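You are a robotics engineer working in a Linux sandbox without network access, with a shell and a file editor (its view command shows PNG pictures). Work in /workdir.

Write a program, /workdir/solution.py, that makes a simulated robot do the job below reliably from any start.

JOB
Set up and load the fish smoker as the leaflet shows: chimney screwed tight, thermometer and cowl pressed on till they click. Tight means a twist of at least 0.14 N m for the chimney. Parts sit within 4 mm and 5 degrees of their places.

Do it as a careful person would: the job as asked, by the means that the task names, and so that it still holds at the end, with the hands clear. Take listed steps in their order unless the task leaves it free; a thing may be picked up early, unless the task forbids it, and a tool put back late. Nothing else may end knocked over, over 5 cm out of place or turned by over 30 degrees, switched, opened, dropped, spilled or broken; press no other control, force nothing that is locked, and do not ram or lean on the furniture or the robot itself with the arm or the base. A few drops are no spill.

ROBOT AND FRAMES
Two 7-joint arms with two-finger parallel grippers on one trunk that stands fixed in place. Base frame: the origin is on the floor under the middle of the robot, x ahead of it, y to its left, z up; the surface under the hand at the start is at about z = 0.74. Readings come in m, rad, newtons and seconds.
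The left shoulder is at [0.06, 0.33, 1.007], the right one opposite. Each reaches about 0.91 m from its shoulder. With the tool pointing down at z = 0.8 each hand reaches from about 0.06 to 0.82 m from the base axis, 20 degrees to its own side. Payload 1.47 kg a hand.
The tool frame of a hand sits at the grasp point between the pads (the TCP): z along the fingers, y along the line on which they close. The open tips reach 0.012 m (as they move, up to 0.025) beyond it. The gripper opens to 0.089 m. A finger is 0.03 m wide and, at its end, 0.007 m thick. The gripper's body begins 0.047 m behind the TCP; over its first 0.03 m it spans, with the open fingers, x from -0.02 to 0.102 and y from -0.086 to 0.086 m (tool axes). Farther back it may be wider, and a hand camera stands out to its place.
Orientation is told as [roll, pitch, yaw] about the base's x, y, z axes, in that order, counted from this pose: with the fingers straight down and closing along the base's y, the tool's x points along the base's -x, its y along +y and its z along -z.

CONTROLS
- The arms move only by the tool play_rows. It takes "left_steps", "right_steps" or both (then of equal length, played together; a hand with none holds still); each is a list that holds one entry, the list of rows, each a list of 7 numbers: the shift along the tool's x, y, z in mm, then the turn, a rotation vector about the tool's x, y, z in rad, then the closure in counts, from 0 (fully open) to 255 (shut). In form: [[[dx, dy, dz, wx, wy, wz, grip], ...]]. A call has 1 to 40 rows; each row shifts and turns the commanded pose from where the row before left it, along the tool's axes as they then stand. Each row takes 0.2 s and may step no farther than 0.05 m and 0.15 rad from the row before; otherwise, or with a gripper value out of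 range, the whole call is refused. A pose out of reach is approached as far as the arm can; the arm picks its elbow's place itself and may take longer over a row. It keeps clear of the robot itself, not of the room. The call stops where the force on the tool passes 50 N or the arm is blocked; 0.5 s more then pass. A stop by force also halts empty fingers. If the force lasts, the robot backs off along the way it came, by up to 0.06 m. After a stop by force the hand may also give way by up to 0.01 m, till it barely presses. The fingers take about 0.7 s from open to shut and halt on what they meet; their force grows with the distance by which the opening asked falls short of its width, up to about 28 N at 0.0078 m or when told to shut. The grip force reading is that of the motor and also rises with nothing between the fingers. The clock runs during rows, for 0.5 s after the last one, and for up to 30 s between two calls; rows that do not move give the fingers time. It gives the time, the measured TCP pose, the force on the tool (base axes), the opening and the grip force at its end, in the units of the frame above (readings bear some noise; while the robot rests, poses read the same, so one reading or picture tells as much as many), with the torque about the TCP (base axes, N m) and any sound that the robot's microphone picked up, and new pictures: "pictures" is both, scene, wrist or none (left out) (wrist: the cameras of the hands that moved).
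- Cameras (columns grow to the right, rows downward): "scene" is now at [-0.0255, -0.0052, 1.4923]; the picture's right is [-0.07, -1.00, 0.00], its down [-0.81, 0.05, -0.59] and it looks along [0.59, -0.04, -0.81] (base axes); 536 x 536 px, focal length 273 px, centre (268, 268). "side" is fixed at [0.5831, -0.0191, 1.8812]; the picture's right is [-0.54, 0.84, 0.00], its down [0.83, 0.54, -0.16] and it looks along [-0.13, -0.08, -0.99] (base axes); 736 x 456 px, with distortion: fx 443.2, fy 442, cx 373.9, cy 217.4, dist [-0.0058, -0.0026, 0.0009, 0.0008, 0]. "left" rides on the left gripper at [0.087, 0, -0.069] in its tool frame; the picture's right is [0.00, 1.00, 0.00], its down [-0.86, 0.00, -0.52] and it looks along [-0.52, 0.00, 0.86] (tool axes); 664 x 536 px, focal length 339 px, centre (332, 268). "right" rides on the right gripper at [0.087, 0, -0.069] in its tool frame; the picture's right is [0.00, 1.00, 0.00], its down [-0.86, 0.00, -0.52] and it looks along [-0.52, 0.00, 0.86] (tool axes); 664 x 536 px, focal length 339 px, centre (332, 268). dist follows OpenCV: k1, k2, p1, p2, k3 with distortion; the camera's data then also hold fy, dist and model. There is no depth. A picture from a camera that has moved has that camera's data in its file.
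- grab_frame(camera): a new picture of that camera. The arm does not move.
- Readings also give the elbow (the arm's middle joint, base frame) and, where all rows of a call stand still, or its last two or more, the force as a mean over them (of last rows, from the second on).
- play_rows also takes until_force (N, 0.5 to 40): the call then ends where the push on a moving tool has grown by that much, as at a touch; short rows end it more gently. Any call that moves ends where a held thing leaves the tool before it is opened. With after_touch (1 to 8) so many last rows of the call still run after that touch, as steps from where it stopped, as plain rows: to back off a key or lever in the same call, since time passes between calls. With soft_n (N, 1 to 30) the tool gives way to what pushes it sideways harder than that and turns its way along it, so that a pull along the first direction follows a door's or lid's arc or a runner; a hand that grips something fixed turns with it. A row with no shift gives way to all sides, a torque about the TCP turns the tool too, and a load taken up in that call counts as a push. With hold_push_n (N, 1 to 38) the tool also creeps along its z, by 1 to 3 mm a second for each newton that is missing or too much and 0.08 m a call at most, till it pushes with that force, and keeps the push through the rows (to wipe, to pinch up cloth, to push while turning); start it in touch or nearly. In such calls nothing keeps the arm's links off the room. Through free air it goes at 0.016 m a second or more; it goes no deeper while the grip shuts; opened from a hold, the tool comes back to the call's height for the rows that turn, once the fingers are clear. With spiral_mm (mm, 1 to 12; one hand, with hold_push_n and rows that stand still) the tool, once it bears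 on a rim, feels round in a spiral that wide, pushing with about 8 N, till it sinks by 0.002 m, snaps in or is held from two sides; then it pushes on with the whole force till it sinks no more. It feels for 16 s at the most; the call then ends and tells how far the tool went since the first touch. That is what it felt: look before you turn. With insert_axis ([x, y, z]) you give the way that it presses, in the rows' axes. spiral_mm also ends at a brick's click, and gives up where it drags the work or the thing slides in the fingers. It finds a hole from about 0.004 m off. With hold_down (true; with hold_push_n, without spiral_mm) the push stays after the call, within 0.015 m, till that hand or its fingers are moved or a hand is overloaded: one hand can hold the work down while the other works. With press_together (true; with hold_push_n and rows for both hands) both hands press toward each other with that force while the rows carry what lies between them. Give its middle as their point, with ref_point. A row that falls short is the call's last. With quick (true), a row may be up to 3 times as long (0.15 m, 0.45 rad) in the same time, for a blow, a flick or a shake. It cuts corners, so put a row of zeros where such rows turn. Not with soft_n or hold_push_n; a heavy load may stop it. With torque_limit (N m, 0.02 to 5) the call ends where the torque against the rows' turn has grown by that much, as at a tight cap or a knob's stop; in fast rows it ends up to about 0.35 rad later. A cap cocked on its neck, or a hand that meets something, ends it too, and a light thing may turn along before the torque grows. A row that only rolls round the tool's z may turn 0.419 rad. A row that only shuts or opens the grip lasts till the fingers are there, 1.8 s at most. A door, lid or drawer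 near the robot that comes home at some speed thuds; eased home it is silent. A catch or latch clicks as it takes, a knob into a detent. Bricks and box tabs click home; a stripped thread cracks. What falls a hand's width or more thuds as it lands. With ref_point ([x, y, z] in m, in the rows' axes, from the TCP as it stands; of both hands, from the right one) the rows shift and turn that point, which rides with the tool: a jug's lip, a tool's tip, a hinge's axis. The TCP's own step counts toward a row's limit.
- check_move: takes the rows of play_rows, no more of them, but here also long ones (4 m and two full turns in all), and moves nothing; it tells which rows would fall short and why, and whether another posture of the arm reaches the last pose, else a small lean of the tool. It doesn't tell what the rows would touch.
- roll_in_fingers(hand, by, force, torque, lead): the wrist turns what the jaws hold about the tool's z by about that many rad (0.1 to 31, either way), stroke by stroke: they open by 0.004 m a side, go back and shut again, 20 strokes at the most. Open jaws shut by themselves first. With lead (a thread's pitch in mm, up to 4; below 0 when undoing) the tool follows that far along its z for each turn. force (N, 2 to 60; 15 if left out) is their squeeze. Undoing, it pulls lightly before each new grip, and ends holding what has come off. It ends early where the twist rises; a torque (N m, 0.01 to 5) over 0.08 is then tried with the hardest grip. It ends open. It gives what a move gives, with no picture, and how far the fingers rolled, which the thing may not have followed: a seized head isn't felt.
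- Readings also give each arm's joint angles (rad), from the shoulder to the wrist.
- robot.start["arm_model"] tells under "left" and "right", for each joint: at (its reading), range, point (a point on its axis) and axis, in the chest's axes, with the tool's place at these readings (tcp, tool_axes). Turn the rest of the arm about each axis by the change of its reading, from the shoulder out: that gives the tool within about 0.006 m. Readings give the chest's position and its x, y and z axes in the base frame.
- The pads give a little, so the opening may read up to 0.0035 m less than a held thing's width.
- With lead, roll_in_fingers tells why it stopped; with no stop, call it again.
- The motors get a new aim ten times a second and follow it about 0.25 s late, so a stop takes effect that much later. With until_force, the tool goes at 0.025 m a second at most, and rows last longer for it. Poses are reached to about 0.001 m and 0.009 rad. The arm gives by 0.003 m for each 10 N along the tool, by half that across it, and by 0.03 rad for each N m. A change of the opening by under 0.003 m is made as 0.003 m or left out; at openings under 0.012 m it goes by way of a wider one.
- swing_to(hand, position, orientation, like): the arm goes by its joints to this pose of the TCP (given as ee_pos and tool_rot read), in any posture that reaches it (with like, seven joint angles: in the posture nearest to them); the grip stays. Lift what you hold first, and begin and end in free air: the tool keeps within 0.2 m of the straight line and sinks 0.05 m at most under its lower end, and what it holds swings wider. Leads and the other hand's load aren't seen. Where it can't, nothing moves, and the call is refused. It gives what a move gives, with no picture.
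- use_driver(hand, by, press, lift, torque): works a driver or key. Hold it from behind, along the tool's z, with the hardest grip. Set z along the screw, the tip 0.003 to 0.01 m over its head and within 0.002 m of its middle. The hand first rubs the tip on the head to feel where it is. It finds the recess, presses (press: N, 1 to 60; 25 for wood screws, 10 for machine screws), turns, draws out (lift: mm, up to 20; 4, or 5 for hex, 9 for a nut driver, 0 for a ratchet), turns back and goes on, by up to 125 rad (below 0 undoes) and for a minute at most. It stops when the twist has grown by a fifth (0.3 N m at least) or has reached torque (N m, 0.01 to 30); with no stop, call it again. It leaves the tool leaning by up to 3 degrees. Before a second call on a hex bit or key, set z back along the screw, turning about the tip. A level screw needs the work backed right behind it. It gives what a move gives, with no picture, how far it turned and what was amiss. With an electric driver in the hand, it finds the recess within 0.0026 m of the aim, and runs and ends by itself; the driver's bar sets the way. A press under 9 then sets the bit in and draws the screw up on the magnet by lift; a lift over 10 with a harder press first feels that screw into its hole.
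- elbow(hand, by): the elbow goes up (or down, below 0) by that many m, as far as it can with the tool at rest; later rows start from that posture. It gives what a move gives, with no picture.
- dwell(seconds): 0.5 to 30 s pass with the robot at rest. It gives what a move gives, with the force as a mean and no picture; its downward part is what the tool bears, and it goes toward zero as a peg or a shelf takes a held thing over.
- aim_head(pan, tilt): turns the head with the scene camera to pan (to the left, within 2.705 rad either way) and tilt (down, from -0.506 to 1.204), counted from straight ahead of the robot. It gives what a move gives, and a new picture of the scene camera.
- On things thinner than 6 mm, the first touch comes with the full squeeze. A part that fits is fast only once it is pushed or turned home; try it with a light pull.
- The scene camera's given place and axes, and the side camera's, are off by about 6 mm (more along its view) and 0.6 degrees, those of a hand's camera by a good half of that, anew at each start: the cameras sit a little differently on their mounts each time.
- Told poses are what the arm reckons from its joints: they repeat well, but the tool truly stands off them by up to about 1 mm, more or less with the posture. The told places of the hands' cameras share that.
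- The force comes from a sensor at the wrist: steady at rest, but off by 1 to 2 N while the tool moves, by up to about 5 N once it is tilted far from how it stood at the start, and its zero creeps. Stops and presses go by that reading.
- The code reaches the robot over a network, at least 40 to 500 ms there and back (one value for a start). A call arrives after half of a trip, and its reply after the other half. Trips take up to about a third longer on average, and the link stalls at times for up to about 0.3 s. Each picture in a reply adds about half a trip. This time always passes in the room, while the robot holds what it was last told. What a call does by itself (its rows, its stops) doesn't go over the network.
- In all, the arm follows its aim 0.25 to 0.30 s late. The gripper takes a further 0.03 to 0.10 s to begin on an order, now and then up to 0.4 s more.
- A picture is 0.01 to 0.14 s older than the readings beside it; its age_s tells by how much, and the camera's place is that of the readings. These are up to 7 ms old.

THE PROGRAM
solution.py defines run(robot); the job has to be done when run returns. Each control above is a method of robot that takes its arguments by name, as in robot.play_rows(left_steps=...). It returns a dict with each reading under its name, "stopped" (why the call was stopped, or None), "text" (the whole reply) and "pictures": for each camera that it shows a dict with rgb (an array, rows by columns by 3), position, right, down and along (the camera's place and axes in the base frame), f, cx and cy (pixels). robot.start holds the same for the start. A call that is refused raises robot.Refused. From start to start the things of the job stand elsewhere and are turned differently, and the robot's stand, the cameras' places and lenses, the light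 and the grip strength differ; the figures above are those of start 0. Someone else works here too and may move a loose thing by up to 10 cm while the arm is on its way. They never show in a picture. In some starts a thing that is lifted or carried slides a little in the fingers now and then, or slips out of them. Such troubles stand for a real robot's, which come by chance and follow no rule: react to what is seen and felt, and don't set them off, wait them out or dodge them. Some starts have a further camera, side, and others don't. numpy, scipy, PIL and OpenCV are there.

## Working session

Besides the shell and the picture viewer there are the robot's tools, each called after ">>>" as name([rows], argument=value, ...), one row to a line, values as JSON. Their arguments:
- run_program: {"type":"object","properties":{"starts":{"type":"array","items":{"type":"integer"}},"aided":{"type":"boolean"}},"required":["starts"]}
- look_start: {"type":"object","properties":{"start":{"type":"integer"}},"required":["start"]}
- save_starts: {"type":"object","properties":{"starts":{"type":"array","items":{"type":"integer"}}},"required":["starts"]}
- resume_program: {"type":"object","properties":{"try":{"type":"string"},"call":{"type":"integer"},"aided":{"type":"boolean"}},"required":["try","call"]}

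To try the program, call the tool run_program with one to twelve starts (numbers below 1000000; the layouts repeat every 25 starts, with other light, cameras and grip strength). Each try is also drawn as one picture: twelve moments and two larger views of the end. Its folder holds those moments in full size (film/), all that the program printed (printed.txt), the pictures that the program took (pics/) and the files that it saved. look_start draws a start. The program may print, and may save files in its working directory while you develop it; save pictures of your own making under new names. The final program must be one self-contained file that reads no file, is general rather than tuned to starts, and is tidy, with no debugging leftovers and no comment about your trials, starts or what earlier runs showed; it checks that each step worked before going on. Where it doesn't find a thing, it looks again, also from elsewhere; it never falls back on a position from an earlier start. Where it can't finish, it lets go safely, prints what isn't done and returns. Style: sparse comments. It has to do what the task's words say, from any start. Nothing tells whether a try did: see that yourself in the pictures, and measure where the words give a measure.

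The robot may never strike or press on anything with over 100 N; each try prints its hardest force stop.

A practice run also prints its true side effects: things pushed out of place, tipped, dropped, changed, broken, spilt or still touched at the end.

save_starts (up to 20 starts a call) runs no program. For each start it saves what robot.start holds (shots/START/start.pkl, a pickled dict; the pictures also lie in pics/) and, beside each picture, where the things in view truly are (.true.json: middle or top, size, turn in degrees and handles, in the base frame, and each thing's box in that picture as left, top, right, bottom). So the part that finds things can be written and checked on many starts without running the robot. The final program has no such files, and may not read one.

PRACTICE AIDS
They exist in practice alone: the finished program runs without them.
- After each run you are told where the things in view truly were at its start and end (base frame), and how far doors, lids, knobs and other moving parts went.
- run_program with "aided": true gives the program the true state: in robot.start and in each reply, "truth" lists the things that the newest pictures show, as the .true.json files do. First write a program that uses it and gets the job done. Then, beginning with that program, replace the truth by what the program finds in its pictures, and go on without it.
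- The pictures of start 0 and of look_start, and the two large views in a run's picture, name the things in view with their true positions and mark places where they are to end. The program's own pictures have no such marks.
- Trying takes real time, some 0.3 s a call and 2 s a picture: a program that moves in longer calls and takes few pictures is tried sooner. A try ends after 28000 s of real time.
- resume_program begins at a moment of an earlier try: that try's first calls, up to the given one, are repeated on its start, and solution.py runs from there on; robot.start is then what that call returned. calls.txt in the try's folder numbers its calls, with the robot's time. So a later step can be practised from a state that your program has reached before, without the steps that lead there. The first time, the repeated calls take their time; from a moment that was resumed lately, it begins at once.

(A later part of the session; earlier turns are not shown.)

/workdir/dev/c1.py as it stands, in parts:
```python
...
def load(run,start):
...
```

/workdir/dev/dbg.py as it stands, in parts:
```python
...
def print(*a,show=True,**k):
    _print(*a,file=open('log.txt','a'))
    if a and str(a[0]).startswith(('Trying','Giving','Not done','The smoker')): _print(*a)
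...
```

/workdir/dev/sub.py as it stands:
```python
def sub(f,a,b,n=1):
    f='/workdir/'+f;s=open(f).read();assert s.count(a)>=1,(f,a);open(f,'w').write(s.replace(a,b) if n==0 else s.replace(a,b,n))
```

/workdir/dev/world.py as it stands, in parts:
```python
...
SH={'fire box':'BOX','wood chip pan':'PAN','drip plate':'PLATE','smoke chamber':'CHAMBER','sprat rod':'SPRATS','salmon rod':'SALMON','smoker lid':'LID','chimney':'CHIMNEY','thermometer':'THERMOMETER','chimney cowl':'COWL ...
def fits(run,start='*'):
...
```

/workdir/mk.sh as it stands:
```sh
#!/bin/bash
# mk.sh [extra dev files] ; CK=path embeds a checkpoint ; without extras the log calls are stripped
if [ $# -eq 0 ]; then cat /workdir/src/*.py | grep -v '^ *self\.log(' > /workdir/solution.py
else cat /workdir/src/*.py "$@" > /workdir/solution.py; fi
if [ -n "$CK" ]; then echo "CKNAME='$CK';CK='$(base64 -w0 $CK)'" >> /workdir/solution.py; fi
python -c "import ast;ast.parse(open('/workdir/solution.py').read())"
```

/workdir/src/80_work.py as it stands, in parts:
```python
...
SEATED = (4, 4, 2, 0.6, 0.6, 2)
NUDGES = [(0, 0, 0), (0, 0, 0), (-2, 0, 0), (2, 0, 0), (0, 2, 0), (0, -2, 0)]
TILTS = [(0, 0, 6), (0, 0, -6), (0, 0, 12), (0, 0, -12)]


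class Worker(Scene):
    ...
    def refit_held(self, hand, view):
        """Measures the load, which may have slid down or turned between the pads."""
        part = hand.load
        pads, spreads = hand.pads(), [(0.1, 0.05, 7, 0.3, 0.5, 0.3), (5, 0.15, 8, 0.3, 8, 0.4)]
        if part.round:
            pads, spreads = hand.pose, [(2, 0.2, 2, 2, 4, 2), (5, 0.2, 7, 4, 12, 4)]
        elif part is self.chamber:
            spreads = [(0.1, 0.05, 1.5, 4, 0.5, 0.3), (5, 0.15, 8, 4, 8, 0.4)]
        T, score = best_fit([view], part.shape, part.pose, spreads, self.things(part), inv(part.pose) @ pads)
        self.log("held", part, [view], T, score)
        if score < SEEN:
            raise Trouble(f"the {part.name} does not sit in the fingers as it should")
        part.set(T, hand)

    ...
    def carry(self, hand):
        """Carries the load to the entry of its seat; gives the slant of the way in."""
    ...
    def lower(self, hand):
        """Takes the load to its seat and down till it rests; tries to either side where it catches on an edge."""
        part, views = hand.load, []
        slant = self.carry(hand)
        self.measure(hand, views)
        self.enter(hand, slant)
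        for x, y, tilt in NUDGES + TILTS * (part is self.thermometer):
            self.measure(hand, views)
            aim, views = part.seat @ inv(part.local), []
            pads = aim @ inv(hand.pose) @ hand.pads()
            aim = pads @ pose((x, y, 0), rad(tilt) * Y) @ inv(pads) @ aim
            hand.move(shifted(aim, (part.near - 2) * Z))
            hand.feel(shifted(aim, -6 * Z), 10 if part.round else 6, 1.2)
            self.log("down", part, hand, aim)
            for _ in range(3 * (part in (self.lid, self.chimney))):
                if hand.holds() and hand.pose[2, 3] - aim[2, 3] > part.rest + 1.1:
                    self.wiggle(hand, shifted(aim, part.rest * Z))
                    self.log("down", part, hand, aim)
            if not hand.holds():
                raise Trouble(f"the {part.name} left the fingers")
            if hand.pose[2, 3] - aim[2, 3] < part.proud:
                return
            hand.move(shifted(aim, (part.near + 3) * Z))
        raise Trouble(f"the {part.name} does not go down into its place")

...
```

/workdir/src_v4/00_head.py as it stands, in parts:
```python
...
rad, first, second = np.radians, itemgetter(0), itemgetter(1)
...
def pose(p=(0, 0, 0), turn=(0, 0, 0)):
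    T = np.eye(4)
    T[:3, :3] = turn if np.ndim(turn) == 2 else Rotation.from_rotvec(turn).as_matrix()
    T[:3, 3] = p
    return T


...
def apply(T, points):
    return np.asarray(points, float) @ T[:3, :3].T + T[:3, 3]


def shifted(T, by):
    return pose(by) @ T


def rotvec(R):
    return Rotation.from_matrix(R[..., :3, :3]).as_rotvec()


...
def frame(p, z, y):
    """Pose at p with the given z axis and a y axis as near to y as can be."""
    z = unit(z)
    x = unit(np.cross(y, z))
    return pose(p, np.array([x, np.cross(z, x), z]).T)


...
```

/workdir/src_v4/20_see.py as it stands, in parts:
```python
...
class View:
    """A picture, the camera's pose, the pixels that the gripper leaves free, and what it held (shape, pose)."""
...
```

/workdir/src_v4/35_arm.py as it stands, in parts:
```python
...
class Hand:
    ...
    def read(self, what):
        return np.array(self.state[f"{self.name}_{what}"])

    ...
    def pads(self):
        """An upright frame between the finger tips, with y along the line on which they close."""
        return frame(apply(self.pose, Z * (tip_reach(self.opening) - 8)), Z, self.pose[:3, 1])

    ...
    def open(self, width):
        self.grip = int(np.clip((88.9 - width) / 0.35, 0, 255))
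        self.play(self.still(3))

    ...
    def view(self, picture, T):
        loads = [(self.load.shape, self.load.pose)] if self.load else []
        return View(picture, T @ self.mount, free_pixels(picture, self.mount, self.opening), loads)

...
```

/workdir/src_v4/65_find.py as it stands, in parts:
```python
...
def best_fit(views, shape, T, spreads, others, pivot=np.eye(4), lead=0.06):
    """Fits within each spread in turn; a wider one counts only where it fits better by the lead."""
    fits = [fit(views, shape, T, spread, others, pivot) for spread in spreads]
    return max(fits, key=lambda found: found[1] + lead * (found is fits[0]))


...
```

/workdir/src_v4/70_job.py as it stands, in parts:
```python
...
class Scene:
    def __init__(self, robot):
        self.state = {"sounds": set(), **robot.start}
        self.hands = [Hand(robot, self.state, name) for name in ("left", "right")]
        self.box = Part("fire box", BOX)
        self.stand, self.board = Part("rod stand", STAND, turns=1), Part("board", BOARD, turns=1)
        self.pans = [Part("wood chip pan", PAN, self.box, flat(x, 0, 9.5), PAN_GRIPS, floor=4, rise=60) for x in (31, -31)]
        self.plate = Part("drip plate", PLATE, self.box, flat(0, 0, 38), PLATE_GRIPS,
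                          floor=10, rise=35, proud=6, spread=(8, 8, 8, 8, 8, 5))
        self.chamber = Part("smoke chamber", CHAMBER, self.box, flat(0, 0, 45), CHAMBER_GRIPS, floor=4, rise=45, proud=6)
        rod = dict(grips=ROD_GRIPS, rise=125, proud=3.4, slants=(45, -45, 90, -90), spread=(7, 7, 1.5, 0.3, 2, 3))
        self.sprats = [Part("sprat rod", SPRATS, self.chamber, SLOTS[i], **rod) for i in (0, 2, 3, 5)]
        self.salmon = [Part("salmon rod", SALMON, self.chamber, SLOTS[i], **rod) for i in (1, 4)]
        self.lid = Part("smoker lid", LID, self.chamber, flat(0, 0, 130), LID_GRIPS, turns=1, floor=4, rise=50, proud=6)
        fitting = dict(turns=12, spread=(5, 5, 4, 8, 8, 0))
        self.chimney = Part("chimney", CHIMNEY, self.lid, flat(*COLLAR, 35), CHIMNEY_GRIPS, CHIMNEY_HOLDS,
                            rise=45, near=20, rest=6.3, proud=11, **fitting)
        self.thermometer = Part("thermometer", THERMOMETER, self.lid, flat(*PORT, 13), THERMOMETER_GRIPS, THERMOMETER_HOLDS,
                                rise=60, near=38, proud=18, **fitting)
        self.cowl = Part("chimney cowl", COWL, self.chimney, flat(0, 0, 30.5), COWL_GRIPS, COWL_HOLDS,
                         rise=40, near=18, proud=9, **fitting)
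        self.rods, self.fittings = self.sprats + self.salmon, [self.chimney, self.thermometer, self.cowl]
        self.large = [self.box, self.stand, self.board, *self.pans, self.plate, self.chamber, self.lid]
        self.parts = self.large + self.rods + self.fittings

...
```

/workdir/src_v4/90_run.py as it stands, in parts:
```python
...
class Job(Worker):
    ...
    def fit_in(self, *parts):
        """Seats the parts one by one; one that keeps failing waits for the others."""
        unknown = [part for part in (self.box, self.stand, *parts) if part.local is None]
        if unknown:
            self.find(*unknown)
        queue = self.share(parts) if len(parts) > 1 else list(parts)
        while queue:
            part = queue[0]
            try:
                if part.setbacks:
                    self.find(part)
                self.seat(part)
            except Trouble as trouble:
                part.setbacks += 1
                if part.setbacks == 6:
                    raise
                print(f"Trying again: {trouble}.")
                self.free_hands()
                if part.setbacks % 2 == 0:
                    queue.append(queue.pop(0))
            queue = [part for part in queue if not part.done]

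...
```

```bash
cd /workdir/dev && cat > th2.py <<'E'
from world import *
import re
np.set_printoptions(precision=1,suppress=True,linewidth=200)
out=[]
for d in sorted(glob.glob('/workdir/runs/03[4567]_start*')):
    run,start=map(int,re.findall(r'(\d+)_start(\d+)',d)[0]);F=fits(run,start)
    ck=pickle.load(open(sorted(glob.glob(d+'/ck_*'))[0],'rb'))
    P=[(json.load(open(f))['position'],'right' in os.path.basename(f)) for f in glob.glob(d+'/pics/*_*t.json')];pos=np.array([p for p,_ in P])*1000
    for n,f in F.items():
        if f['kind']=='held' and f['name'] in('thermometer','chimney','chimney cowl'):
            v=f['views'][0];h=int(P[norm(pos-v.eye,axis=1).argmin()][1]);H=v.T@inv(ck['hands'][h][0])
            out.append(dict(start=start,n=n,name=f['name'],H=H,T0=f['T0'],T=f['T'],score=f['score'],first=F[n-1]['kind']=='glance',view=(cv2.imencode('.png',v.rgb)[1],v.T,v.f,v.centre,np.packbits(v.free)),others=[([k for k in SH.values() if globals()[k] is s][0],U) for s,U in f['others']]))
    del F
pickle.dump(out,open('/tmp/heldround.pkl','wb'))
E
python th2.py && cat > th3.py <<'E'
from world import *
np.set_printoptions(precision=1,suppress=True,linewidth=200)
D=pickle.load(open('/tmp/heldround.pkl','rb'))
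def viewof(d):
    png,VT,ff,c,free=d['view'];rgb=cv2.imdecode(png,1)
    return View({'rgb':rgb,'f':ff,'cx':c[0]+.5,'cy':c[1]+.5},VT,np.unpackbits(free)[:rgb.shape[0]*rgb.shape[1]].reshape(rgb.shape[:2]))
def sight(d):
    p=apply(d['H'],17*Z);return frame(p,p-d['view'][1][:3,3],d['H'][:3,1])
def delta(d,T):
    S=sight(d);E=inv(S)@T@inv(d['T0'])@S;return np.r_[E[:3,3],np.degrees(rotvec(E))]
if __name__=='__main__':
  for name in('thermometer','chimney','chimney cowl'):
    print(name)
    for d in D:
        if d['name']==name and d['first']:
            lean=np.degrees(np.arctan2(d['H'][:3,0]@d['T0'][:3,2],-d['H'][:3,2]@d['T0'][:3,2]))
            if abs(lean)<60: print(d['start'],d['n'],round(lean),delta(d,d['T']),round(d['score'],2))
E
python th3.py
```

```text
thermometer
100 109 0 [ 0.2  0.   2.3 -0.4 -0.1  0.5] 0.43
103 102 0 [ 2.8  0.2 -1.9  0.3  0.  -0.3] 0.61
106 104 0 [-0.6  0.3 -0.8  0.5 -0.1 -0.5] 0.52
110 106 0 [-0.1  0.1  0.7 -0.3 -1.   0.3] 0.49
111 102 0 [-1.2 -0.  -1.8  0.6 -1.  -0.6] 0.55
114 112 0 [ 0.6  0.   2.   0.3 -0.2 -0.3] 0.59
115 106 0 [-0.1  0.  -1.4 -0.8 -1.1  0.8] 0.49
116 102 0 [ 0.6  0.1 -0.8  0.9 -0.3 -1. ] 0.52
117 102 0 [ 0.9  0.   0.4 -0.2 -0.3  0.2] 0.54
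118 104 0 [ 0.4  0.  -0.  -0.5 -0.5  0.5] 0.55
118 111 -15 [ 0.2  0.1 -0.4 -0.2 -0.5  0.1] 0.62
119 104 -30 [-0.6 -0.   1.1  0.7 -0.   0.9] 0.53
120 102 0 [-1.1 -0.1 -1.1  0.2 -1.2 -0.2] 0.6
122 106 0 [-0.8  0.  -0.7 -0.1 -2.1  0.1] 0.61
123 105 0 [ 0.1  0.2  1.3 -1.1 -0.3  1. ] 0.48
101 133 -45 [ 0.9  0.1 -0.1 -0.9 -2.  -0.6] 0.4
108 107 0 [ 1.1 -0.  -1.2 -0.7 -1.2  0.7] 0.54
109 104 0 [ 0.2 -0.2  2.   0.7 -1.5 -0.6] 0.53
112 102 -45 [-0.1 -0.   0.7  0.4 -3.3  0.4] 0.56
112 126 -45 [ 0.5  0.   1.3 -0.7  3.8 -0.6] 0.56
148 106 0 [-0.1  0.   1.   0.2 -0.6 -0.3] 0.56
149 105 -45 [ 0.  -0.   0.7  0.7  3.4  0.6] 0.53
125 108 0 [ 0.1 -0.1  2.8 -0.8 -0.5  0.8] 0.63
126 102 -45 [ 0.7 -0.1  2.2  0.4 -1.5  0.4] 0.48
126 125 -45 [ 0.6  0.   1.7 -0.5  0.6 -0.4] 0.45
127 104 0 [ 0.2 -0.   2.1 -0.  -0.9 -0. ] 0.62
128 102 0 [-0.1 -0.1  1.   0.8  0.8 -0.8] 0.5
129 105 0 [ 0.6 -0.1  1.  -0.3  2.3  0.3] 0.61
130 110 -45 [-0.6  0.1 -0.7 -0.1 -1.1  0.6] 0.46
chimney
100 101 0 [ 0.1  0.1  2.3 -0.  -0.6  0. ] 0.43
103 96 0 [ 0.2  0.   0.5  0.6 -1.4 -0.6] 0.44
106 96 0 [ 2.2  0.  -0.1  0.2  0.5 -0.2] 0.45
110 100 0 [ 1.   0.1 -0.1 -0.1 -0.2  0.1] 0.44
111 96 0 [ 0.3 -0.1  1.2 -0.4  0.5  0.4] 0.46
114 104 0 [-0.3 -0.   0.7  0.  -2.1 -0. ] 0.42
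115 100 0 [ 0.5  0.1  0.6  0.1  0.1 -0.1] 0.47
116 96 0 [ 0.7  0.  -0.2  0.1  0.4 -0.2] 0.39
117 94 0 [-0.   0.   0.3  0.3 -0.3 -0.3] 0.47
118 96 0 [ 0.7 -0.   0.7  0.1 -2.  -0.1] 0.45
119 98 0 [ 1.5  0.  -0.1  0.2  0.6 -0.2] 0.44
120 96 0 [ 0.1  0.   0.7 -0.1  0.3  0.1] 0.49
122 98 0 [ 0.9 -0.   0.9 -0.2  1.3  0.2] 0.36
123 96 0 [ 0.4 -0.   0.7  0.3 -1.4 -0.3] 0.35
101 127 0 [ 1.1  0.1  0.9  0.1  0.7 -0.1] 0.45
108 101 0 [ 0.6 -0.   1.6  0.2 -2.1 -0.2] 0.42
109 96 0 [ 0.8 -0.1  1.4 -0.1  0.5  0.1] 0.45
112 94 -60 [-1.3 -0.2  1.7  0.9 -0.7  0.3] 0.62
112 96 0 [ 1.  -0.   0.7  0.2 -0.3 -0.2] 0.41
148 98 0 [ 0.4  0.   1.7  0.  -0.5 -0. ] 0.43
149 99 0 [ 0.5  0.   0.7  0.2  0.4 -0.2] 0.44
125 100 0 [ 0.2  0.  -0.1  0.2  0.2 -0.2] 0.43
126 96 0 [ 1.3 -0.   1.8 -0.1  0.3  0.2] 0.49
127 96 0 [ 0.5 -0.   0.4  0.  -2.  -0. ] 0.45
128 96 0 [ 0.3  0.1  0.6  0.4  0.1 -0.4] 0.43
129 99 0 [ 0.7  0.   1.4  0.1  0.2 -0.1] 0.46
130 101 0 [ 1.3  0.1  2.2  0.9  1.6 -0.8] 0.47
chimney cowl
100 115 15 [ 0.5 -0.  -0.3  1.3  2.3  0.3] 0.57
103 108 0 [-0.1 -0.1  0.6 -0.  -0.5  0. ] 0.63
106 110 0 [-0.6 -0.  -1.   0.2  0.3 -0.2] 0.62
110 112 15 [ 0.6 -0.1 -0.5 -0.7  0.6 -0.5] 0.59
111 108 30 [-0.1 -0.1 -0.   2.   4.5  1. ] 0.7
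114 118 0 [-0.3 -0.   1.1  0.4 -0.2 -0.4] 0.69
115 112 30 [ 0.8  0.  -1.   0.3  2.2  0.2] 0.66
116 108 30 [ 0.7 -0.1 -0.1  2.2  0.4  0.9] 0.66
117 108 0 [-0.7  0.1 -0.7 -0.1 -0.4  0.1] 0.65
118 117 15 [ 0.5 -0.  -0.4  1.2  1.2  0.3] 0.59
119 110 0 [ 0.   0.1  0.7 -0.5  0.5  0.5] 0.71
120 108 -15 [ 0.4 -0.1 -0.4 -0.2  2.2 -1.4] 0.64
122 112 0 [ 0.  -0.  -0.2  0.2 -0.3 -0.2] 0.62
123 111 15 [ 0.1  0.2 -0.1 -0.7  0.7  0.2] 0.46
101 139 0 [ 0.8  0.1 -1.6  0.4  0.5 -0.5] 0.64
108 113 0 [ 0.7 -0.   0.2 -0.3 -0.6  0.3] 0.65
109 110 0 [-0.5  0.1  0.5 -0.4  0.3  0.4] 0.69
112 136 0 [ 0.7 -0.5 -1.1  1.6 -2.4 -1.6] 0.53
148 112 15 [ 0.1 -0.  -0.9 -1.6  1.1 -0.6] 0.46
149 121 0 [ 0.1 -0.  -0.1 -0.1 -0.1  0.1] 0.68
125 114 15 [ 0.7 -0.1 -0.8 -0.8  0.5 -0.4] 0.57
126 131 0 [-0.5 -0.1 -1.6  0.3  0.5 -0.3] 0.6
127 110 30 [ 0.3  0.2  2.  -2.9  1.1 -1.1] 0.67
128 110 0 [ 0.3  0.   0.2 -0.  -0.1  0. ] 0.68
129 111 0 [ 0.7  0.1 -0.1 -0.6  0.6  0.6] 0.67
130 116 -15 [ 0.8  0.  -0.7 -0.2  1.4 -0.5] 0.6
```

```bash
cd /workdir && grep -E 'study chimney' runs/037_start131/log.txt | awk '$NF>0.28' | cut -c1-140; python - <<'E'
exec(open('/workdir/dev/sub.py').read())
sub('src/80_work.py','''NUDGES = [(0, 0, 0), (0, 0, 0), (-2, 0, 0), (2, 0, 0), (0, 2, 0), (0, -2, 0)]
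TILTS = [(0, 0, 6), (0, 0, -6), (0, 0, 12), (0, 0, -12)]
''','''NUDGES = [(0, 0), (0, 0), (-2, 0), (2, 0), (0, 2), (0, -2)]
WIDE_NUDGES = [(-5, 0), (5, 0), (-8, 0), (8, 0)]
''')
sub('src/80_work.py','''        part, views = hand.load, []
        slant = self.carry(hand)
''','''        part, views = hand.load, []
        nudges, yielding = (NUDGES + WIDE_NUDGES, {"soft_n": 1}) if part is self.thermometer else (NUDGES, {})
        slant = self.carry(hand)
''')
sub('src/80_work.py','''        for x, y, tilt in NUDGES + TILTS * (part is self.thermometer):
''','''        for x, y in nudges:
''')
sub('src/80_work.py','''            aim = pads @ pose((x, y, 0), rad(tilt) * Y) @ inv(pads) @ aim
''','''            aim = shifted(aim, pads[:3, :2] @ (x, y))
''')
sub('src/80_work.py','''10 if part.round else 6, 1.2)
''','''10 if part.round else 6, 1.2, **yielding)
''')
sub('src/80_work.py','''        """Measures the load, which may have slid down or turned between the pads."""
''','''        """Measures the load, which may have slid down or turned between the pads. One picture tells little
        of how far away a small part is."""
''')
sub('src/80_work.py','''            pads, spreads = hand.pose, [(2, 0.2, 2, 2, 4, 2), (5, 0.2, 7, 4, 12, 4)]
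''','''            pads = frame(pads[:3, 3], pads[:3, 3] - view.eye, pads[:3, 1])
            spreads = [(3, 0.2, 0.25, 2, 5, 2), (7, 0.2, 5, 4, 12, 4)]
''')
sub('src/70_job.py','rise=60, near=38, proud=18,','rise=60, near=38, proud=15,')
sub('src/90_run.py','''                part.setbacks += 1
                if part.setbacks == 6:
''','''                part.setbacks += 3 if part.local is None else 1
                if part.setbacks >= 6:
''')
E
cd dev && cat > th4.py <<'E'
from th3 import *
for name in('thermometer','chimney','chimney cowl'):
    print(name);A=[]
    for d in D:
        if d['name']==name:
            lean=np.degrees(np.arctan2(d['H'][:3,0]@d['T0'][:3,2],-d['H'][:3,2]@d['T0'][:3,2]))
            S=globals()[SH[name]];v=viewof(d);v.loads=[(S,d['T0'])]
            T,sc=best_fit([v],S,d['T0'],[(3,.2,.25,2,5,2),(7,.2,5,4,12,4)],[(globals()[k],U) for k,U in d['others']],inv(d['T0'])@sight(d))
            A.append(np.r_[delta(d,d['T']),delta(d,T),d['score']-sc])
            if abs(A[-1][2]-A[-1][8])>2.2 or abs(A[-1][-1])>0.05 or abs(A[-1][8])>1.5: print(d['start'],d['n'],d['first'],round(lean),delta(d,d['T']),round(d['score'],2),delta(d,T),round(sc,2))
    A=np.array(A);print('rms',np.sqrt((A**2).mean(0)),'dscore',A[:,-1].mean().round(3).item())
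E
python th4.py
```

```text
102/45 1 study chimney (array([ 336. , -137.1,  766.9]), [-0.95, -0.3, 0.02]) 0.65
912/475 92 study chimney (array([ 336.2, -136.8,  766.7]), [-0.95, -0.31, 0.02]) 0.64
1687/783 108 study chimney (array([ 664.9, -106.5,  888.8]), [-0.98, -0.06, 0.19]) 0.38
2079/946 116 study chimney (array([ 461.3, -110.5,  884.4]), [-0.97, 0.01, -0.26]) 0.59
thermometer
106 104 True 0 [-0.6  0.3 -0.8  0.5 -0.1 -0.5] 0.52 [-0.6  0.2 -0.5  1.4 -0.2 -1.4] 0.58
114 112 True 0 [ 0.6  0.   2.   0.3 -0.2 -0.3] 0.59 [ 0.6  0.2  0.5 -0.1  0.8  0.1] 0.53
122 104 True 150 [-1.   0.1 -2.6 -1.7  4.9 -1.5] 0.36 [-0.3  0.3 -0.4  0.5  6.3 -1.3] 0.34
123 107 False 0 [-0.5 -0.2 -2.5  0.5 -0.9 -0.6] 0.45 [ 0.1 -0.1 -0.1  0.5  0.3 -0.3] 0.5
101 133 True -45 [ 0.9  0.1 -0.1 -0.9 -2.  -0.6] 0.4 [ 0.7  0.   0.1 -0.2 -3.4 -0.4] 0.49
112 102 True -45 [-0.1 -0.   0.7  0.4 -3.3  0.4] 0.56 [ 1.5 -0.   0.2  0.   4.   0.4] 0.49
112 108 False -41 [ 0.2 -0.1 -3.2  0.4 -0.2  0.2] 0.56 [ 0.1 -0.  -0.4  0.  -0.6  0. ] 0.54
112 118 False -41 [ 0.3  0.  -2.9 -0.2  0.3 -0.1] 0.54 [ 0.1  0.  -0.   0.1  0.3 -0.1] 0.5
125 108 True 0 [ 0.1 -0.1  2.8 -0.8 -0.5  0.8] 0.63 [ 0.1 -0.1  2.8 -0.8 -0.5  0.9] 0.63
126 106 False -43 [ 1.5 -0.   5.  -0.6  0.6 -0.3] 0.46 [ 1.3  0.   0.3 -0.2  1.4 -0.7] 0.41
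127 104 True 0 [ 0.2 -0.   2.1 -0.  -0.9 -0. ] 0.62 [-0.  -0.   0.8  0.  -0.8 -0. ] 0.55
rms [0.6 0.1 1.3 0.5 1.3 0.5 0.5 0.1 0.4 0.4 1.3 0.5 0. ] dscore 0.003
chimney
126 96 True 0 [ 1.3 -0.   1.8 -0.1  0.3  0.2] 0.49 [ 0.8  0.  -0.6  0.1 -0.2 -0.1] 0.48
130 101 True 0 [ 1.3  0.1  2.2  0.9  1.6 -0.8] 0.47 [ 0.8  0.1 -0.5  1.   0.9 -1. ] 0.46
rms [0.6 0.1 0.9 0.4 0.8 0.3 0.7 0.1 0.4 0.3 1.  0.4 0. ] dscore 0.001
chimney cowl
149 119 True 150 [-0.2 -0.3  2.7  1.6  1.5  0.8] 0.59 [-0.2 -0.2  2.9 -0.3  1.7  0.2] 0.58
rms [0.4 0.1 0.7 0.8 1.  0.5 0.4 0.1 0.5 0.7 1.2 0.4 0. ] dscore 0.003
```

```bash
cd /workdir && ./mk.sh dev/dbg.py
```

```text
(no output)
```

>>> run_program(starts=[132,133,134,135,136,137,138])

```text
start 132: the program ran to its end; ended at 1218 s after 544 calls; force stops 0; side effects: none; picture: runs/039_start132/film.png
truly, at the start (base frame, m): fire box middle [0.681, -0.132, 0.767], turned -88.0 degrees; drip plate middle [0.508, 0.263, 0.766], turned 4.0 degrees; smoke chamber middle [0.757, -0.469, 0.811], turned -97.0 degrees; wood chip pan middle [0.515, 0.076, 0.755], turned -88.0 degrees; wood chip pan middle [0.607, 0.068, 0.755], turned 104.0 degrees; sprat rod middle [0.717, 0.264, 0.81], turned -88.0 degrees; salmon rod middle [0.721, 0.1, 0.814], turned -88.0 degrees; sprat rod middle [0.718, 0.223, 0.81], turned -88.0 degrees; sprat rod middle [0.719, 0.182, 0.81], turned -88.0 degrees; salmon rod middle [0.722, 0.059, 0.814], turned -88.0 degrees; sprat rod middle [0.72, 0.141, 0.81], turned -88.0 degrees; smoker lid middle [0.586, -0.448, 0.764], turned -97.0 degrees; thermometer middle [0.52, -0.081, 0.778], turned -149.0 degrees; chimney middle [0.539, -0.142, 0.778], turned -82.0 degrees; chimney cowl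 middle [0.523, -0.206, 0.766], turned 94.0 degrees; fittings holder middle [0.539, -0.142, 0.763], turned -82.0 degrees
truly, at the end (base frame, m): fire box middle [0.681, -0.132, 0.767], turned -88.0 degrees; drip plate middle [0.682, -0.13, 0.791], turned 92.0 degrees; smoke chamber middle [0.681, -0.132, 0.852], turned -87.0 degrees; wood chip pan middle [0.683, -0.163, 0.76], turned 92.0 degrees; wood chip pan middle [0.68, -0.101, 0.76], turned 92.0 degrees; sprat rod middle [0.678, -0.053, 0.86], turned -87.0 degrees; salmon rod middle [0.68, -0.084, 0.864], turned -88.0 degrees; sprat rod middle [0.68, -0.117, 0.86], turned -87.0 degrees; sprat rod middle [0.681, -0.148, 0.86], turned -87.0 degrees; salmon rod middle [0.684, -0.181, 0.864], turned -87.0 degrees; sprat rod middle [0.685, -0.212, 0.86], turned -87.0 degrees; smoker lid middle [0.681, -0.132, 0.935], turned -88.0 degrees; thermometer middle [0.679, -0.068, 0.928], turned -177.0 degrees; chimney middle [0.683, -0.2, 0.95], turned 70.0 degrees; chimney cowl middle [0.683, -0.2, 0.981], turned -24.0 degrees
The smoker is set up and loaded.

start 133: the program ran to its end; ended at 1208 s after 567 calls; force stops 0; side effects: none; picture: runs/039_start133/film.png
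truly, at the start (base frame, m): fire box middle [0.631, -0.087, 0.767], turned -83.0 degrees; drip plate middle [0.515, 0.346, 0.766], turned -79.0 degrees; smoke chamber middle [0.707, -0.369, 0.811], turned -89.0 degrees; wood chip pan middle [0.513, 0.165, 0.755], turned 166.0 degrees; wood chip pan middle [0.588, 0.168, 0.755], turned -174.0 degrees; sprat rod middle [0.72, 0.318, 0.81], turned -89.0 degrees; salmon rod middle [0.723, 0.154, 0.814], turned -89.0 degrees; sprat rod middle [0.721, 0.277, 0.81], turned -89.0 degrees; sprat rod middle [0.722, 0.236, 0.81], turned -89.0 degrees; salmon rod middle [0.724, 0.113, 0.814], turned -89.0 degrees; sprat rod middle [0.722, 0.195, 0.81], turned -89.0 degrees; smoker lid middle [0.535, -0.372, 0.764], turned -89.0 degrees; thermometer middle [0.439, 0.009, 0.762], turned -20.0 degrees; chimney middle [0.449, -0.105, 0.769], turned -157.0 degrees; chimney cowl middle [0.482, -0.186, 0.766], turned -164.0 degrees; fittings holder middle [0.474, -0.095, 0.763], turned -86.0 degrees
truly, at the end (base frame, m): fire box middle [0.631, -0.087, 0.767], turned -83.0 degrees; drip plate middle [0.631, -0.087, 0.791], turned 97.0 degrees; smoke chamber middle [0.632, -0.087, 0.852], turned -83.0 degrees; wood chip pan middle [0.627, -0.055, 0.76], turned -83.0 degrees; wood chip pan middle [0.636, -0.117, 0.76], turned 97.0 degrees; sprat rod middle [0.63, -0.071, 0.86], turned -83.0 degrees; salmon rod middle [0.627, -0.04, 0.864], turned -83.0 degrees; sprat rod middle [0.623, -0.008, 0.86], turned -83.0 degrees; sprat rod middle [0.634, -0.103, 0.86], turned -83.0 degrees; salmon rod middle [0.638, -0.135, 0.864], turned -83.0 degrees; sprat rod middle [0.642, -0.166, 0.86], turned -83.0 degrees; smoker lid middle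 [0.632, -0.086, 0.935], turned -83.0 degrees; thermometer middle [0.625, -0.023, 0.928], turned -42.0 degrees; chimney middle [0.64, -0.154, 0.95], turned 12.0 degrees; chimney cowl middle [0.64, -0.154, 0.981], turned -98.0 degrees
The smoker is set up and loaded.

start 134: the program ran to its end; ended at 1187 s after 574 calls; force stops 0; side effects: none; picture: runs/039_start134/film.png
truly, at the start (base frame, m): fire box middle [0.596, -0.083, 0.767], turned -85.0 degrees; drip plate middle [0.484, 0.273, 0.764], turned -94.0 degrees; smoke chamber middle [0.67, -0.396, 0.811], turned -89.0 degrees; wood chip pan middle [0.433, 0.141, 0.755], turned -94.0 degrees; wood chip pan middle [0.515, 0.113, 0.755], turned 62.0 degrees; sprat rod middle [0.652, 0.308, 0.81], turned -94.0 degrees; salmon rod middle [0.64, 0.144, 0.814], turned -94.0 degrees; sprat rod middle [0.649, 0.267, 0.81], turned -94.0 degrees; sprat rod middle [0.646, 0.226, 0.81], turned -94.0 degrees; salmon rod middle [0.638, 0.104, 0.814], turned -94.0 degrees; sprat rod middle [0.643, 0.185, 0.81], turned -94.0 degrees; smoker lid middle [0.499, -0.399, 0.764], turned -89.0 degrees; thermometer middle [0.432, 0.047, 0.762], turned -30.0 degrees; chimney middle [0.444, -0.11, 0.769], turned -10.0 degrees; chimney cowl middle [0.429, -0.199, 0.766], turned 5.0 degrees; rod stand middle [0.56, 0.212, 0.792], turned -94.0 degrees
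truly, at the end (base frame, m): fire box middle [0.596, -0.083, 0.767], turned -85.0 degrees; drip plate middle [0.596, -0.084, 0.791], turned 95.0 degrees; smoke chamber middle [0.596, -0.083, 0.852], turned -86.0 degrees; wood chip pan middle [0.594, -0.051, 0.76], turned 95.0 degrees; wood chip pan middle [0.598, -0.114, 0.76], turned 95.0 degrees; sprat rod middle [0.598, -0.098, 0.86], turned -86.0 degrees; salmon rod middle [0.593, -0.036, 0.864], turned -86.0 degrees; sprat rod middle [0.59, -0.003, 0.86], turned -86.0 degrees; sprat rod middle [0.596, -0.067, 0.86], turned -86.0 degrees; salmon rod middle [0.6, -0.13, 0.864], turned -86.0 degrees; sprat rod middle [0.601, -0.163, 0.86], turned -85.0 degrees; smoker lid middle [0.596, -0.082, 0.935], turned -86.0 degrees; thermometer middle [0.591, -0.018, 0.928], turned 33.0 degrees; chimney middle [0.601, -0.15, 0.95], turned 35.0 degrees; chimney cowl middle [0.601, -0.15, 0.981], turned -173.0 degrees; smoker tray middle [0.584, -0.397, 0.746], turned -89.0 degrees
The smoker is set up and loaded.

start 135: the program ran to its end; ended at 1194 s after 532 calls; force stops 0; side effects: none; picture: runs/039_start135/film.png
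truly, at the start (base frame, m): fire box middle [0.527, -0.091, 0.767], turned -101.0 degrees; drip plate middle [0.433, 0.294, 0.765], turned -105.0 degrees; smoke chamber middle [0.621, -0.407, 0.811], turned -90.0 degrees; wood chip pan middle [0.397, 0.123, 0.755], turned -90.0 degrees; wood chip pan middle [0.489, 0.142, 0.755], turned 90.0 degrees; sprat rod middle [0.604, 0.306, 0.81], turned -90.0 degrees; salmon rod middle [0.604, 0.142, 0.814], turned -90.0 degrees; sprat rod middle [0.604, 0.265, 0.81], turned -90.0 degrees; sprat rod middle [0.604, 0.224, 0.81], turned -90.0 degrees; salmon rod middle [0.604, 0.101, 0.814], turned -90.0 degrees; sprat rod middle [0.604, 0.183, 0.81], turned -90.0 degrees; smoker lid middle [0.449, -0.406, 0.764], turned -90.0 degrees; thermometer middle [0.376, -0.022, 0.778], turned -90.0 degrees; chimney middle [0.376, -0.09, 0.778], turned -90.0 degrees; chimney cowl middle [0.337, -0.193, 0.761], turned -143.0 degrees; fittings holder middle [0.376, -0.09, 0.763], turned -90.0 degrees
truly, at the end (base frame, m): fire box middle [0.527, -0.091, 0.767], turned -101.0 degrees; drip plate middle [0.527, -0.09, 0.791], turned -101.0 degrees; smoke chamber middle [0.526, -0.091, 0.852], turned -100.0 degrees; wood chip pan middle [0.533, -0.06, 0.76], turned -100.0 degrees; wood chip pan middle [0.521, -0.121, 0.76], turned -100.0 degrees; sprat rod middle [0.541, -0.013, 0.86], turned -100.0 degrees; salmon rod middle [0.518, -0.139, 0.864], turned -100.0 degrees; sprat rod middle [0.53, -0.076, 0.86], turned -101.0 degrees; sprat rod middle [0.524, -0.107, 0.86], turned -100.0 degrees; salmon rod middle [0.535, -0.045, 0.864], turned -100.0 degrees; sprat rod middle [0.512, -0.17, 0.86], turned -100.0 degrees; smoker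 lid middle [0.526, -0.091, 0.935], turned -101.0 degrees; thermometer middle [0.538, -0.029, 0.928], turned 165.0 degrees; chimney middle [0.513, -0.158, 0.95], turned -131.0 degrees; chimney cowl middle [0.513, -0.158, 0.981], turned -66.0 degrees; smoker tray middle [0.534, -0.406, 0.746], turned -90.0 degrees
The smoker is set up and loaded.

start 136: the program ran to its end; ended at 1064 s after 538 calls; force stops 0; side effects: none; picture: runs/039_start136/film.png
truly, at the start (base frame, m): fire box middle [0.547, -0.136, 0.767], turned -96.0 degrees; drip plate middle [0.409, 0.203, 0.765], turned -6.0 degrees; smoke chamber middle [0.604, -0.462, 0.811], turned -92.0 degrees; wood chip pan middle [0.399, 0.069, 0.755], turned 5.0 degrees; wood chip pan middle [0.477, 0.09, 0.755], turned -92.0 degrees; sprat rod middle [0.608, 0.268, 0.81], turned -92.0 degrees; salmon rod middle [0.603, 0.105, 0.814], turned -92.0 degrees; sprat rod middle [0.606, 0.228, 0.81], turned -92.0 degrees; sprat rod middle [0.605, 0.187, 0.81], turned -92.0 degrees; salmon rod middle [0.602, 0.064, 0.814], turned -92.0 degrees; sprat rod middle [0.604, 0.146, 0.81], turned -92.0 degrees; smoker lid middle [0.432, -0.458, 0.764], turned -92.0 degrees; thermometer middle [0.388, -0.036, 0.762], turned 14.0 degrees; chimney middle [0.375, -0.148, 0.778], turned -80.0 degrees; chimney cowl middle [0.345, -0.228, 0.762], turned -179.0 degrees; fittings holder middle [0.375, -0.148, 0.763], turned -80.0 degrees
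truly, at the end (base frame, m): fire box middle [0.547, -0.136, 0.767], turned -96.0 degrees; drip plate middle [0.547, -0.136, 0.791], turned 84.0 degrees; smoke chamber middle [0.546, -0.137, 0.852], turned -96.0 degrees; wood chip pan middle [0.55, -0.105, 0.76], turned 85.0 degrees; wood chip pan middle [0.544, -0.167, 0.76], turned 84.0 degrees; sprat rod middle [0.555, -0.057, 0.86], turned -96.0 degrees; salmon rod middle [0.542, -0.184, 0.864], turned -96.0 degrees; sprat rod middle [0.549, -0.121, 0.86], turned -96.0 degrees; sprat rod middle [0.545, -0.153, 0.86], turned -96.0 degrees; salmon rod middle [0.552, -0.089, 0.864], turned -96.0 degrees; sprat rod middle [0.539, -0.216, 0.86], turned -96.0 degrees; smoker lid middle [0.546, -0.136, 0.935], turned -96.0 degrees; thermometer middle [0.553, -0.072, 0.928], turned -85.0 degrees; chimney middle [0.539, -0.204, 0.95], turned -86.0 degrees; chimney cowl middle [0.539, -0.204, 0.981], turned -66.0 degrees; smoker tray middle [0.517, -0.46, 0.746], turned -92.0 degrees
The smoker is set up and loaded.

start 137: the program ran to its end; ended at 1142 s after 569 calls; force stops 0; side effects: none; picture: runs/039_start137/film.png
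truly, at the start (base frame, m): fire box middle [0.558, -0.089, 0.767], turned 176.0 degrees; drip plate middle [0.395, 0.223, 0.765], turned 6.0 degrees; smoke chamber middle [0.576, -0.438, 0.811], turned -92.0 degrees; wood chip pan middle [0.41, 0.101, 0.755], turned 2.0 degrees; wood chip pan middle [0.48, 0.074, 0.755], turned -89.0 degrees; sprat rod middle [0.602, 0.258, 0.81], turned -89.0 degrees; salmon rod middle [0.605, 0.094, 0.814], turned -89.0 degrees; sprat rod middle [0.603, 0.217, 0.81], turned -89.0 degrees; sprat rod middle [0.603, 0.176, 0.81], turned -89.0 degrees; salmon rod middle [0.605, 0.053, 0.814], turned -89.0 degrees; sprat rod middle [0.604, 0.135, 0.81], turned -89.0 degrees; smoker lid middle [0.404, -0.432, 0.764], turned -92.0 degrees; thermometer middle [0.349, -0.035, 0.757], turned -58.0 degrees; chimney middle [0.39, -0.161, 0.769], turned -54.0 degrees; chimney cowl middle [0.378, -0.223, 0.766], turned -3.0 degrees; rod stand middle [0.519, 0.155, 0.792], turned -89.0 degrees
truly, at the end (base frame, m): fire box middle [0.558, -0.089, 0.767], turned 176.0 degrees; drip plate middle [0.558, -0.089, 0.791], turned 176.0 degrees; smoke chamber middle [0.559, -0.089, 0.852], turned -4.0 degrees; wood chip pan middle [0.528, -0.087, 0.76], turned -4.0 degrees; wood chip pan middle [0.589, -0.091, 0.76], turned 176.0 degrees; sprat rod middle [0.479, -0.084, 0.86], turned 176.0 degrees; salmon rod middle [0.511, -0.086, 0.864], turned -4.0 degrees; sprat rod middle [0.543, -0.089, 0.86], turned 176.0 degrees; sprat rod middle [0.575, -0.091, 0.86], turned 176.0 degrees; salmon rod middle [0.607, -0.091, 0.864], turned -4.0 degrees; sprat rod middle [0.639, -0.095, 0.86], turned -4.0 degrees; smoker lid middle [0.558, -0.089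, 0.935], turned 176.0 degrees; thermometer middle [0.622, -0.094, 0.928], turned -104.0 degrees; chimney middle [0.491, -0.084, 0.95], turned 54.0 degrees; chimney cowl middle [0.491, -0.084, 0.981], turned -38.0 degrees; smoker tray middle [0.489, -0.435, 0.746], turned -92.0 degrees
The smoker is set up and loaded.

start 138: the program ran to its end; ended at 663 s after 296 calls; force stops 0; side effects: none; picture: runs/039_start138/film.png
truly, at the start (base frame, m): fire box middle [0.623, -0.04, 0.767], turned -90.0 degrees; drip plate middle [0.466, 0.329, 0.766], turned 86.0 degrees; smoke chamber middle [0.7, -0.349, 0.811], turned -81.0 degrees; wood chip pan middle [0.483, 0.165, 0.755], turned -89.0 degrees; wood chip pan middle [0.565, 0.167, 0.755], turned -89.0 degrees; sprat rod middle [0.686, 0.352, 0.81], turned -89.0 degrees; salmon rod middle [0.69, 0.188, 0.814], turned -89.0 degrees; sprat rod middle [0.687, 0.311, 0.81], turned -89.0 degrees; sprat rod middle [0.688, 0.27, 0.81], turned -89.0 degrees; salmon rod middle [0.691, 0.147, 0.814], turned -89.0 degrees; sprat rod middle [0.689, 0.229, 0.81], turned -89.0 degrees; smoker lid middle [0.53, -0.378, 0.764], turned -81.0 degrees; thermometer middle [0.476, 0.087, 0.759], turned -94.0 degrees; chimney middle [0.482, -0.048, 0.769], turned 6.0 degrees; chimney cowl middle [0.471, -0.124, 0.766], turned 7.0 degrees; fittings holder middle [0.462, -0.054, 0.763], turned -93.0 degrees
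truly, at the end (base frame, m): fire box middle [0.623, -0.04, 0.767], turned -90.0 degrees; drip plate middle [0.481, 0.286, 0.777], turned 86.0 degrees; smoke chamber middle [0.7, -0.35, 0.811], turned -80.0 degrees; wood chip pan middle [0.498, 0.124, 0.801], turned -89.0 degrees; wood chip pan middle [0.623, -0.008, 0.76], turned -90.0 degrees; sprat rod middle [0.7, 0.32, 0.817], turned -88.0 degrees; salmon rod middle [0.704, 0.161, 0.854], turned -88.0 degrees; sprat rod middle [0.701, 0.28, 0.825], turned -88.0 degrees; sprat rod middle [0.702, 0.24, 0.834], turned -88.0 degrees; salmon rod middle [0.706, 0.121, 0.863], turned -88.0 degrees; sprat rod middle [0.703, 0.199, 0.842], turned -88.0 degrees; smoker lid middle [0.53, -0.378, 0.764], turned -81.0 degrees; thermometer middle [0.475, 0.069, 0.759], turned -95.0 degrees; chimney middle [0.482, -0.048, 0.769], turned 6.0 degrees; chimney cowl middle [0.471, -0.124, 0.766], turned 7.0 degrees
Trying again: the wood chip pan has moved.
Trying again: the wood chip pan is not where it was.
Trying again: the wood chip pan does not sit in the fingers as it should.
Trying again: no grip takes the wood chip pan to its place.
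Trying again: no grip takes the wood chip pan to its place.
Trying again: no grip takes the wood chip pan to its place.
Giving up: no grip takes the wood chip pan to its place.
Not done: wood chip pan, drip plate, smoke chamber, smoker lid, sprat rod, sprat rod, sprat rod, sprat rod, salmon rod, salmon rod, chimney, thermometer, chimney cowl
```

```bash
cd /workdir; cut -c1-170 runs/039_start138/log.txt | head -90
```

```text
50/28 locate box (array([625.2, -39.9, 738.3]), -90) 0.61
50/28 locate rod (array([689.4, 250.9, 738.2]), -89) 0.66
50/28 locate board (array([463.8, -53.3, 736.8]), -93) 0.72
50/28 locate pan (array([566.4, 167. , 743. ]), -88) 0.78
50/28 locate pan (array([484.7, 165.1, 742.5]), -88) 0.76
50/28 locate plate (array([467.2, 328.7, 751.8]), -94) 0.67
50/28 locate chamber (array([ 702.3, -349.7,  742.4]), -81) 0.58
50/28 locate lid (array([ 532.2, -378. ,  742.8]), -81) 0.69
102/40 1 study chimney (array([481.9, -48.4, 767. ]), [0.1, -0.99, 0.02]) 0.67
168/55 2 study thermometer (array([476.4,  88.1, 758. ]), [1.0, -0.06, -0.04]) 0.51
212/69 3 study cowl (array([ 471.6, -123.9,  764.6]), [-0.01, -0.0, 1.0]) 0.74
229/76 4 fit pan [ 0.3 -0.6  1.3  0.3 -0.9 -0.6] 0.77
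235/80 5 glance pan [-1.9 -4.5  0.9 -0.6 -0.3  0. ] 0.13
Trying again: the wood chip pan has moved.
283/108 locate box (array([625. , -39.5, 738.3]), -90) 0.6
283/108 locate rod (array([689.5, 251.6, 738.2]), -88) 0.66
283/108 locate board (array([463.9, -53.3, 737.4]), -93) 0.71
283/108 locate pan (array([604. , 191.3, 742.4]), -85) 0.76
283/108 locate pan (array([484.8, 165.3, 742.5]), -89) 0.78
283/108 locate plate (array([467.1, 329.3, 751.3]), -94) 0.63
283/108 locate chamber (array([ 702. , -349.2,  742.8]), -81) 0.58
283/108 locate lid (array([ 531.9, -377.7,  742.8]), -81) 0.7
304/114 6 fit pan [ 1.3 -0.7  0.6 -2.2 -2.  -1. ] 0.67
310/118 7 glance pan [-0.3  0.2  1.9  2.5  0.9  0. ] 0.68
316/121 grip pan right 50.1 27.3 short 0.2 lean 23 [ 0.5 -0.3  0.2] [ 0.6  1.1  0.5  1.1 -0.9  0.9  1.2]
320/123 8 held pan [-0.2 -0.7  0.9 -1.3  0.2 -0.1] 0.77
320/123 9 fit box [-0.  -2.  -1.2  0.   0.1 -0.2] 0.64
325/126 10 held pan [ 0. -0. -0.  0. -0. -0.] 0.79
325/126 11 fit box [-0.  -0.  -1.3  0.   0.1  0. ] 0.64
331/128 down pan [0.5 0.6 1.5] [0.45, -0.07, 0.3] [0.8 0.  1. ] stopped in row 16 (right hand): the forc
337/133 12 fit box [-0.1  0.2 -1.2  0.1  0.1  0.1] 0.66
337/133 13 fit pan [ 0.3 -0.8  0.6 -1.5 -0.3 -0. ] 0.76
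337/133 misfit pan [0.7 1.5 1.6]
351/141 14 fit pan [ 2.4 -1.5  3.9 -0.6  0.1  0.2] 0.21
Trying again: the wood chip pan is not where it was.
397/168 locate box (array([625.1, -39.5, 737.9]), -90) 0.56
397/168 locate rod (array([699.5, 241.1, 738.2]), -87) 0.14
397/168 locate board (array([463.7, -53.2, 736.6]), -93) 0.71
397/168 locate pan (array([468.7,  22.4, 738.9]), -93) 0.5
397/168 locate plate (array([481.6, 282.6, 751.8]), -94) 0.5
397/168 locate chamber (array([ 702.8, -349.5,  742.6]), -80) 0.59
397/168 locate lid (array([ 532.1, -377.8,  742.3]), -80) 0.72
416/174 15 fit pan [ 5.1 -3.  -5.5 -0.2 -1.5 -0.2] 0.3
422/178 16 glance pan [ 4.1 -0.3 -1.2 -0.5 -0.8 -0. ] 0.29
428/181 grip pan right 59.9 28.0 short -0.4 lean 1 [ 0.4 -0.5  0.5] [ 0.5  0.5  0.3  2.  -0.2  0.7 -0.7]
432/183 17 held pan [ 0.3  0.  -8.2  0.2 -0.6 -0.6] 0.16
Trying again: the wood chip pan does not sit in the fingers as it should.
494/216 locate box (array([625.2, -39.7, 738.1]), -90) 0.57
494/216 locate rod (array([699.2, 250.9, 741.8]), -85) 0.12
494/216 locate board (array([463.6, -53. , 736.5]), -93) 0.73
494/216 locate pan (array([466.8,  21.7, 727.2]), -92) 0.59
494/216 locate plate (array([481.9, 283.7, 762. ]), -94) 0.62
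494/216 locate chamber (array([ 702.8, -350.3,  742.8]), -80) 0.61
494/216 locate lid (array([ 532.1, -377.9,  742.3]), -81) 0.71
Trying again: no grip takes the wood chip pan to its place.
546/242 locate box (array([625.1, -39.7, 738.1]), -90) 0.57
546/242 locate rod (array([699.8, 251.2, 741.7]), -85) 0.12
546/242 locate board (array([463.5, -53. , 736.8]), -93) 0.73
546/242 locate pan (array([466.2,  21.4, 727.6]), -92) 0.59
546/242 locate plate (array([482. , 283.5, 761.9]), -94) 0.63
546/242 locate chamber (array([ 702.3, -350.5,  743.3]), -81) 0.58
546/242 locate lid (array([ 532.1, -377.8,  742.8]), -81) 0.7
Trying again: no grip takes the wood chip pan to its place.
598/268 locate box (array([625.2, -39.7, 738.1]), -90) 0.57
598/268 locate rod (array([698.9, 251.3, 742. ]), -85) 0.12
598/268 locate board (array([463.5, -53. , 736.9]), -93) 0.71
598/268 locate pan (array([466.2,  21.3, 728.2]), -92) 0.59
598/268 locate plate (array([482. , 283.4, 762.5]), -94) 0.63
598/268 locate chamber (array([ 703.1, -350.4,  742.4]), -81) 0.59
598/268 locate lid (array([ 532. , -377.9,  742. ]), -81) 0.71
Trying again: no grip takes the wood chip pan to its place.
649/294 locate box (array([625.1, -39.8, 737.6]), -90) 0.56
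649/294 locate rod (array([699.4, 245.6, 738.4]), -85) 0.14
649/294 locate board (array([463.4, -53. , 736.4]), -93) 0.72
649/294 locate pan (array([466.4,  21.2, 727.4]), -92) 0.6
649/294 locate plate (array([481.8, 283.6, 761.9]), -93) 0.61
649/294 locate chamber (array([ 702.6, -350.5,  742.8]), -80) 0.59
649/294 locate lid (array([ 531.9, -378.1,  742.2]), -81) 0.71
Giving up: no grip takes the wood chip pan to its place.
Not done: wood chip pan, drip plate, smoke chamber, smoker lid, sprat rod, sprat rod, sprat rod, sprat rod, salmon rod, salmon rod, chimney, thermometer, chimney cowl
```

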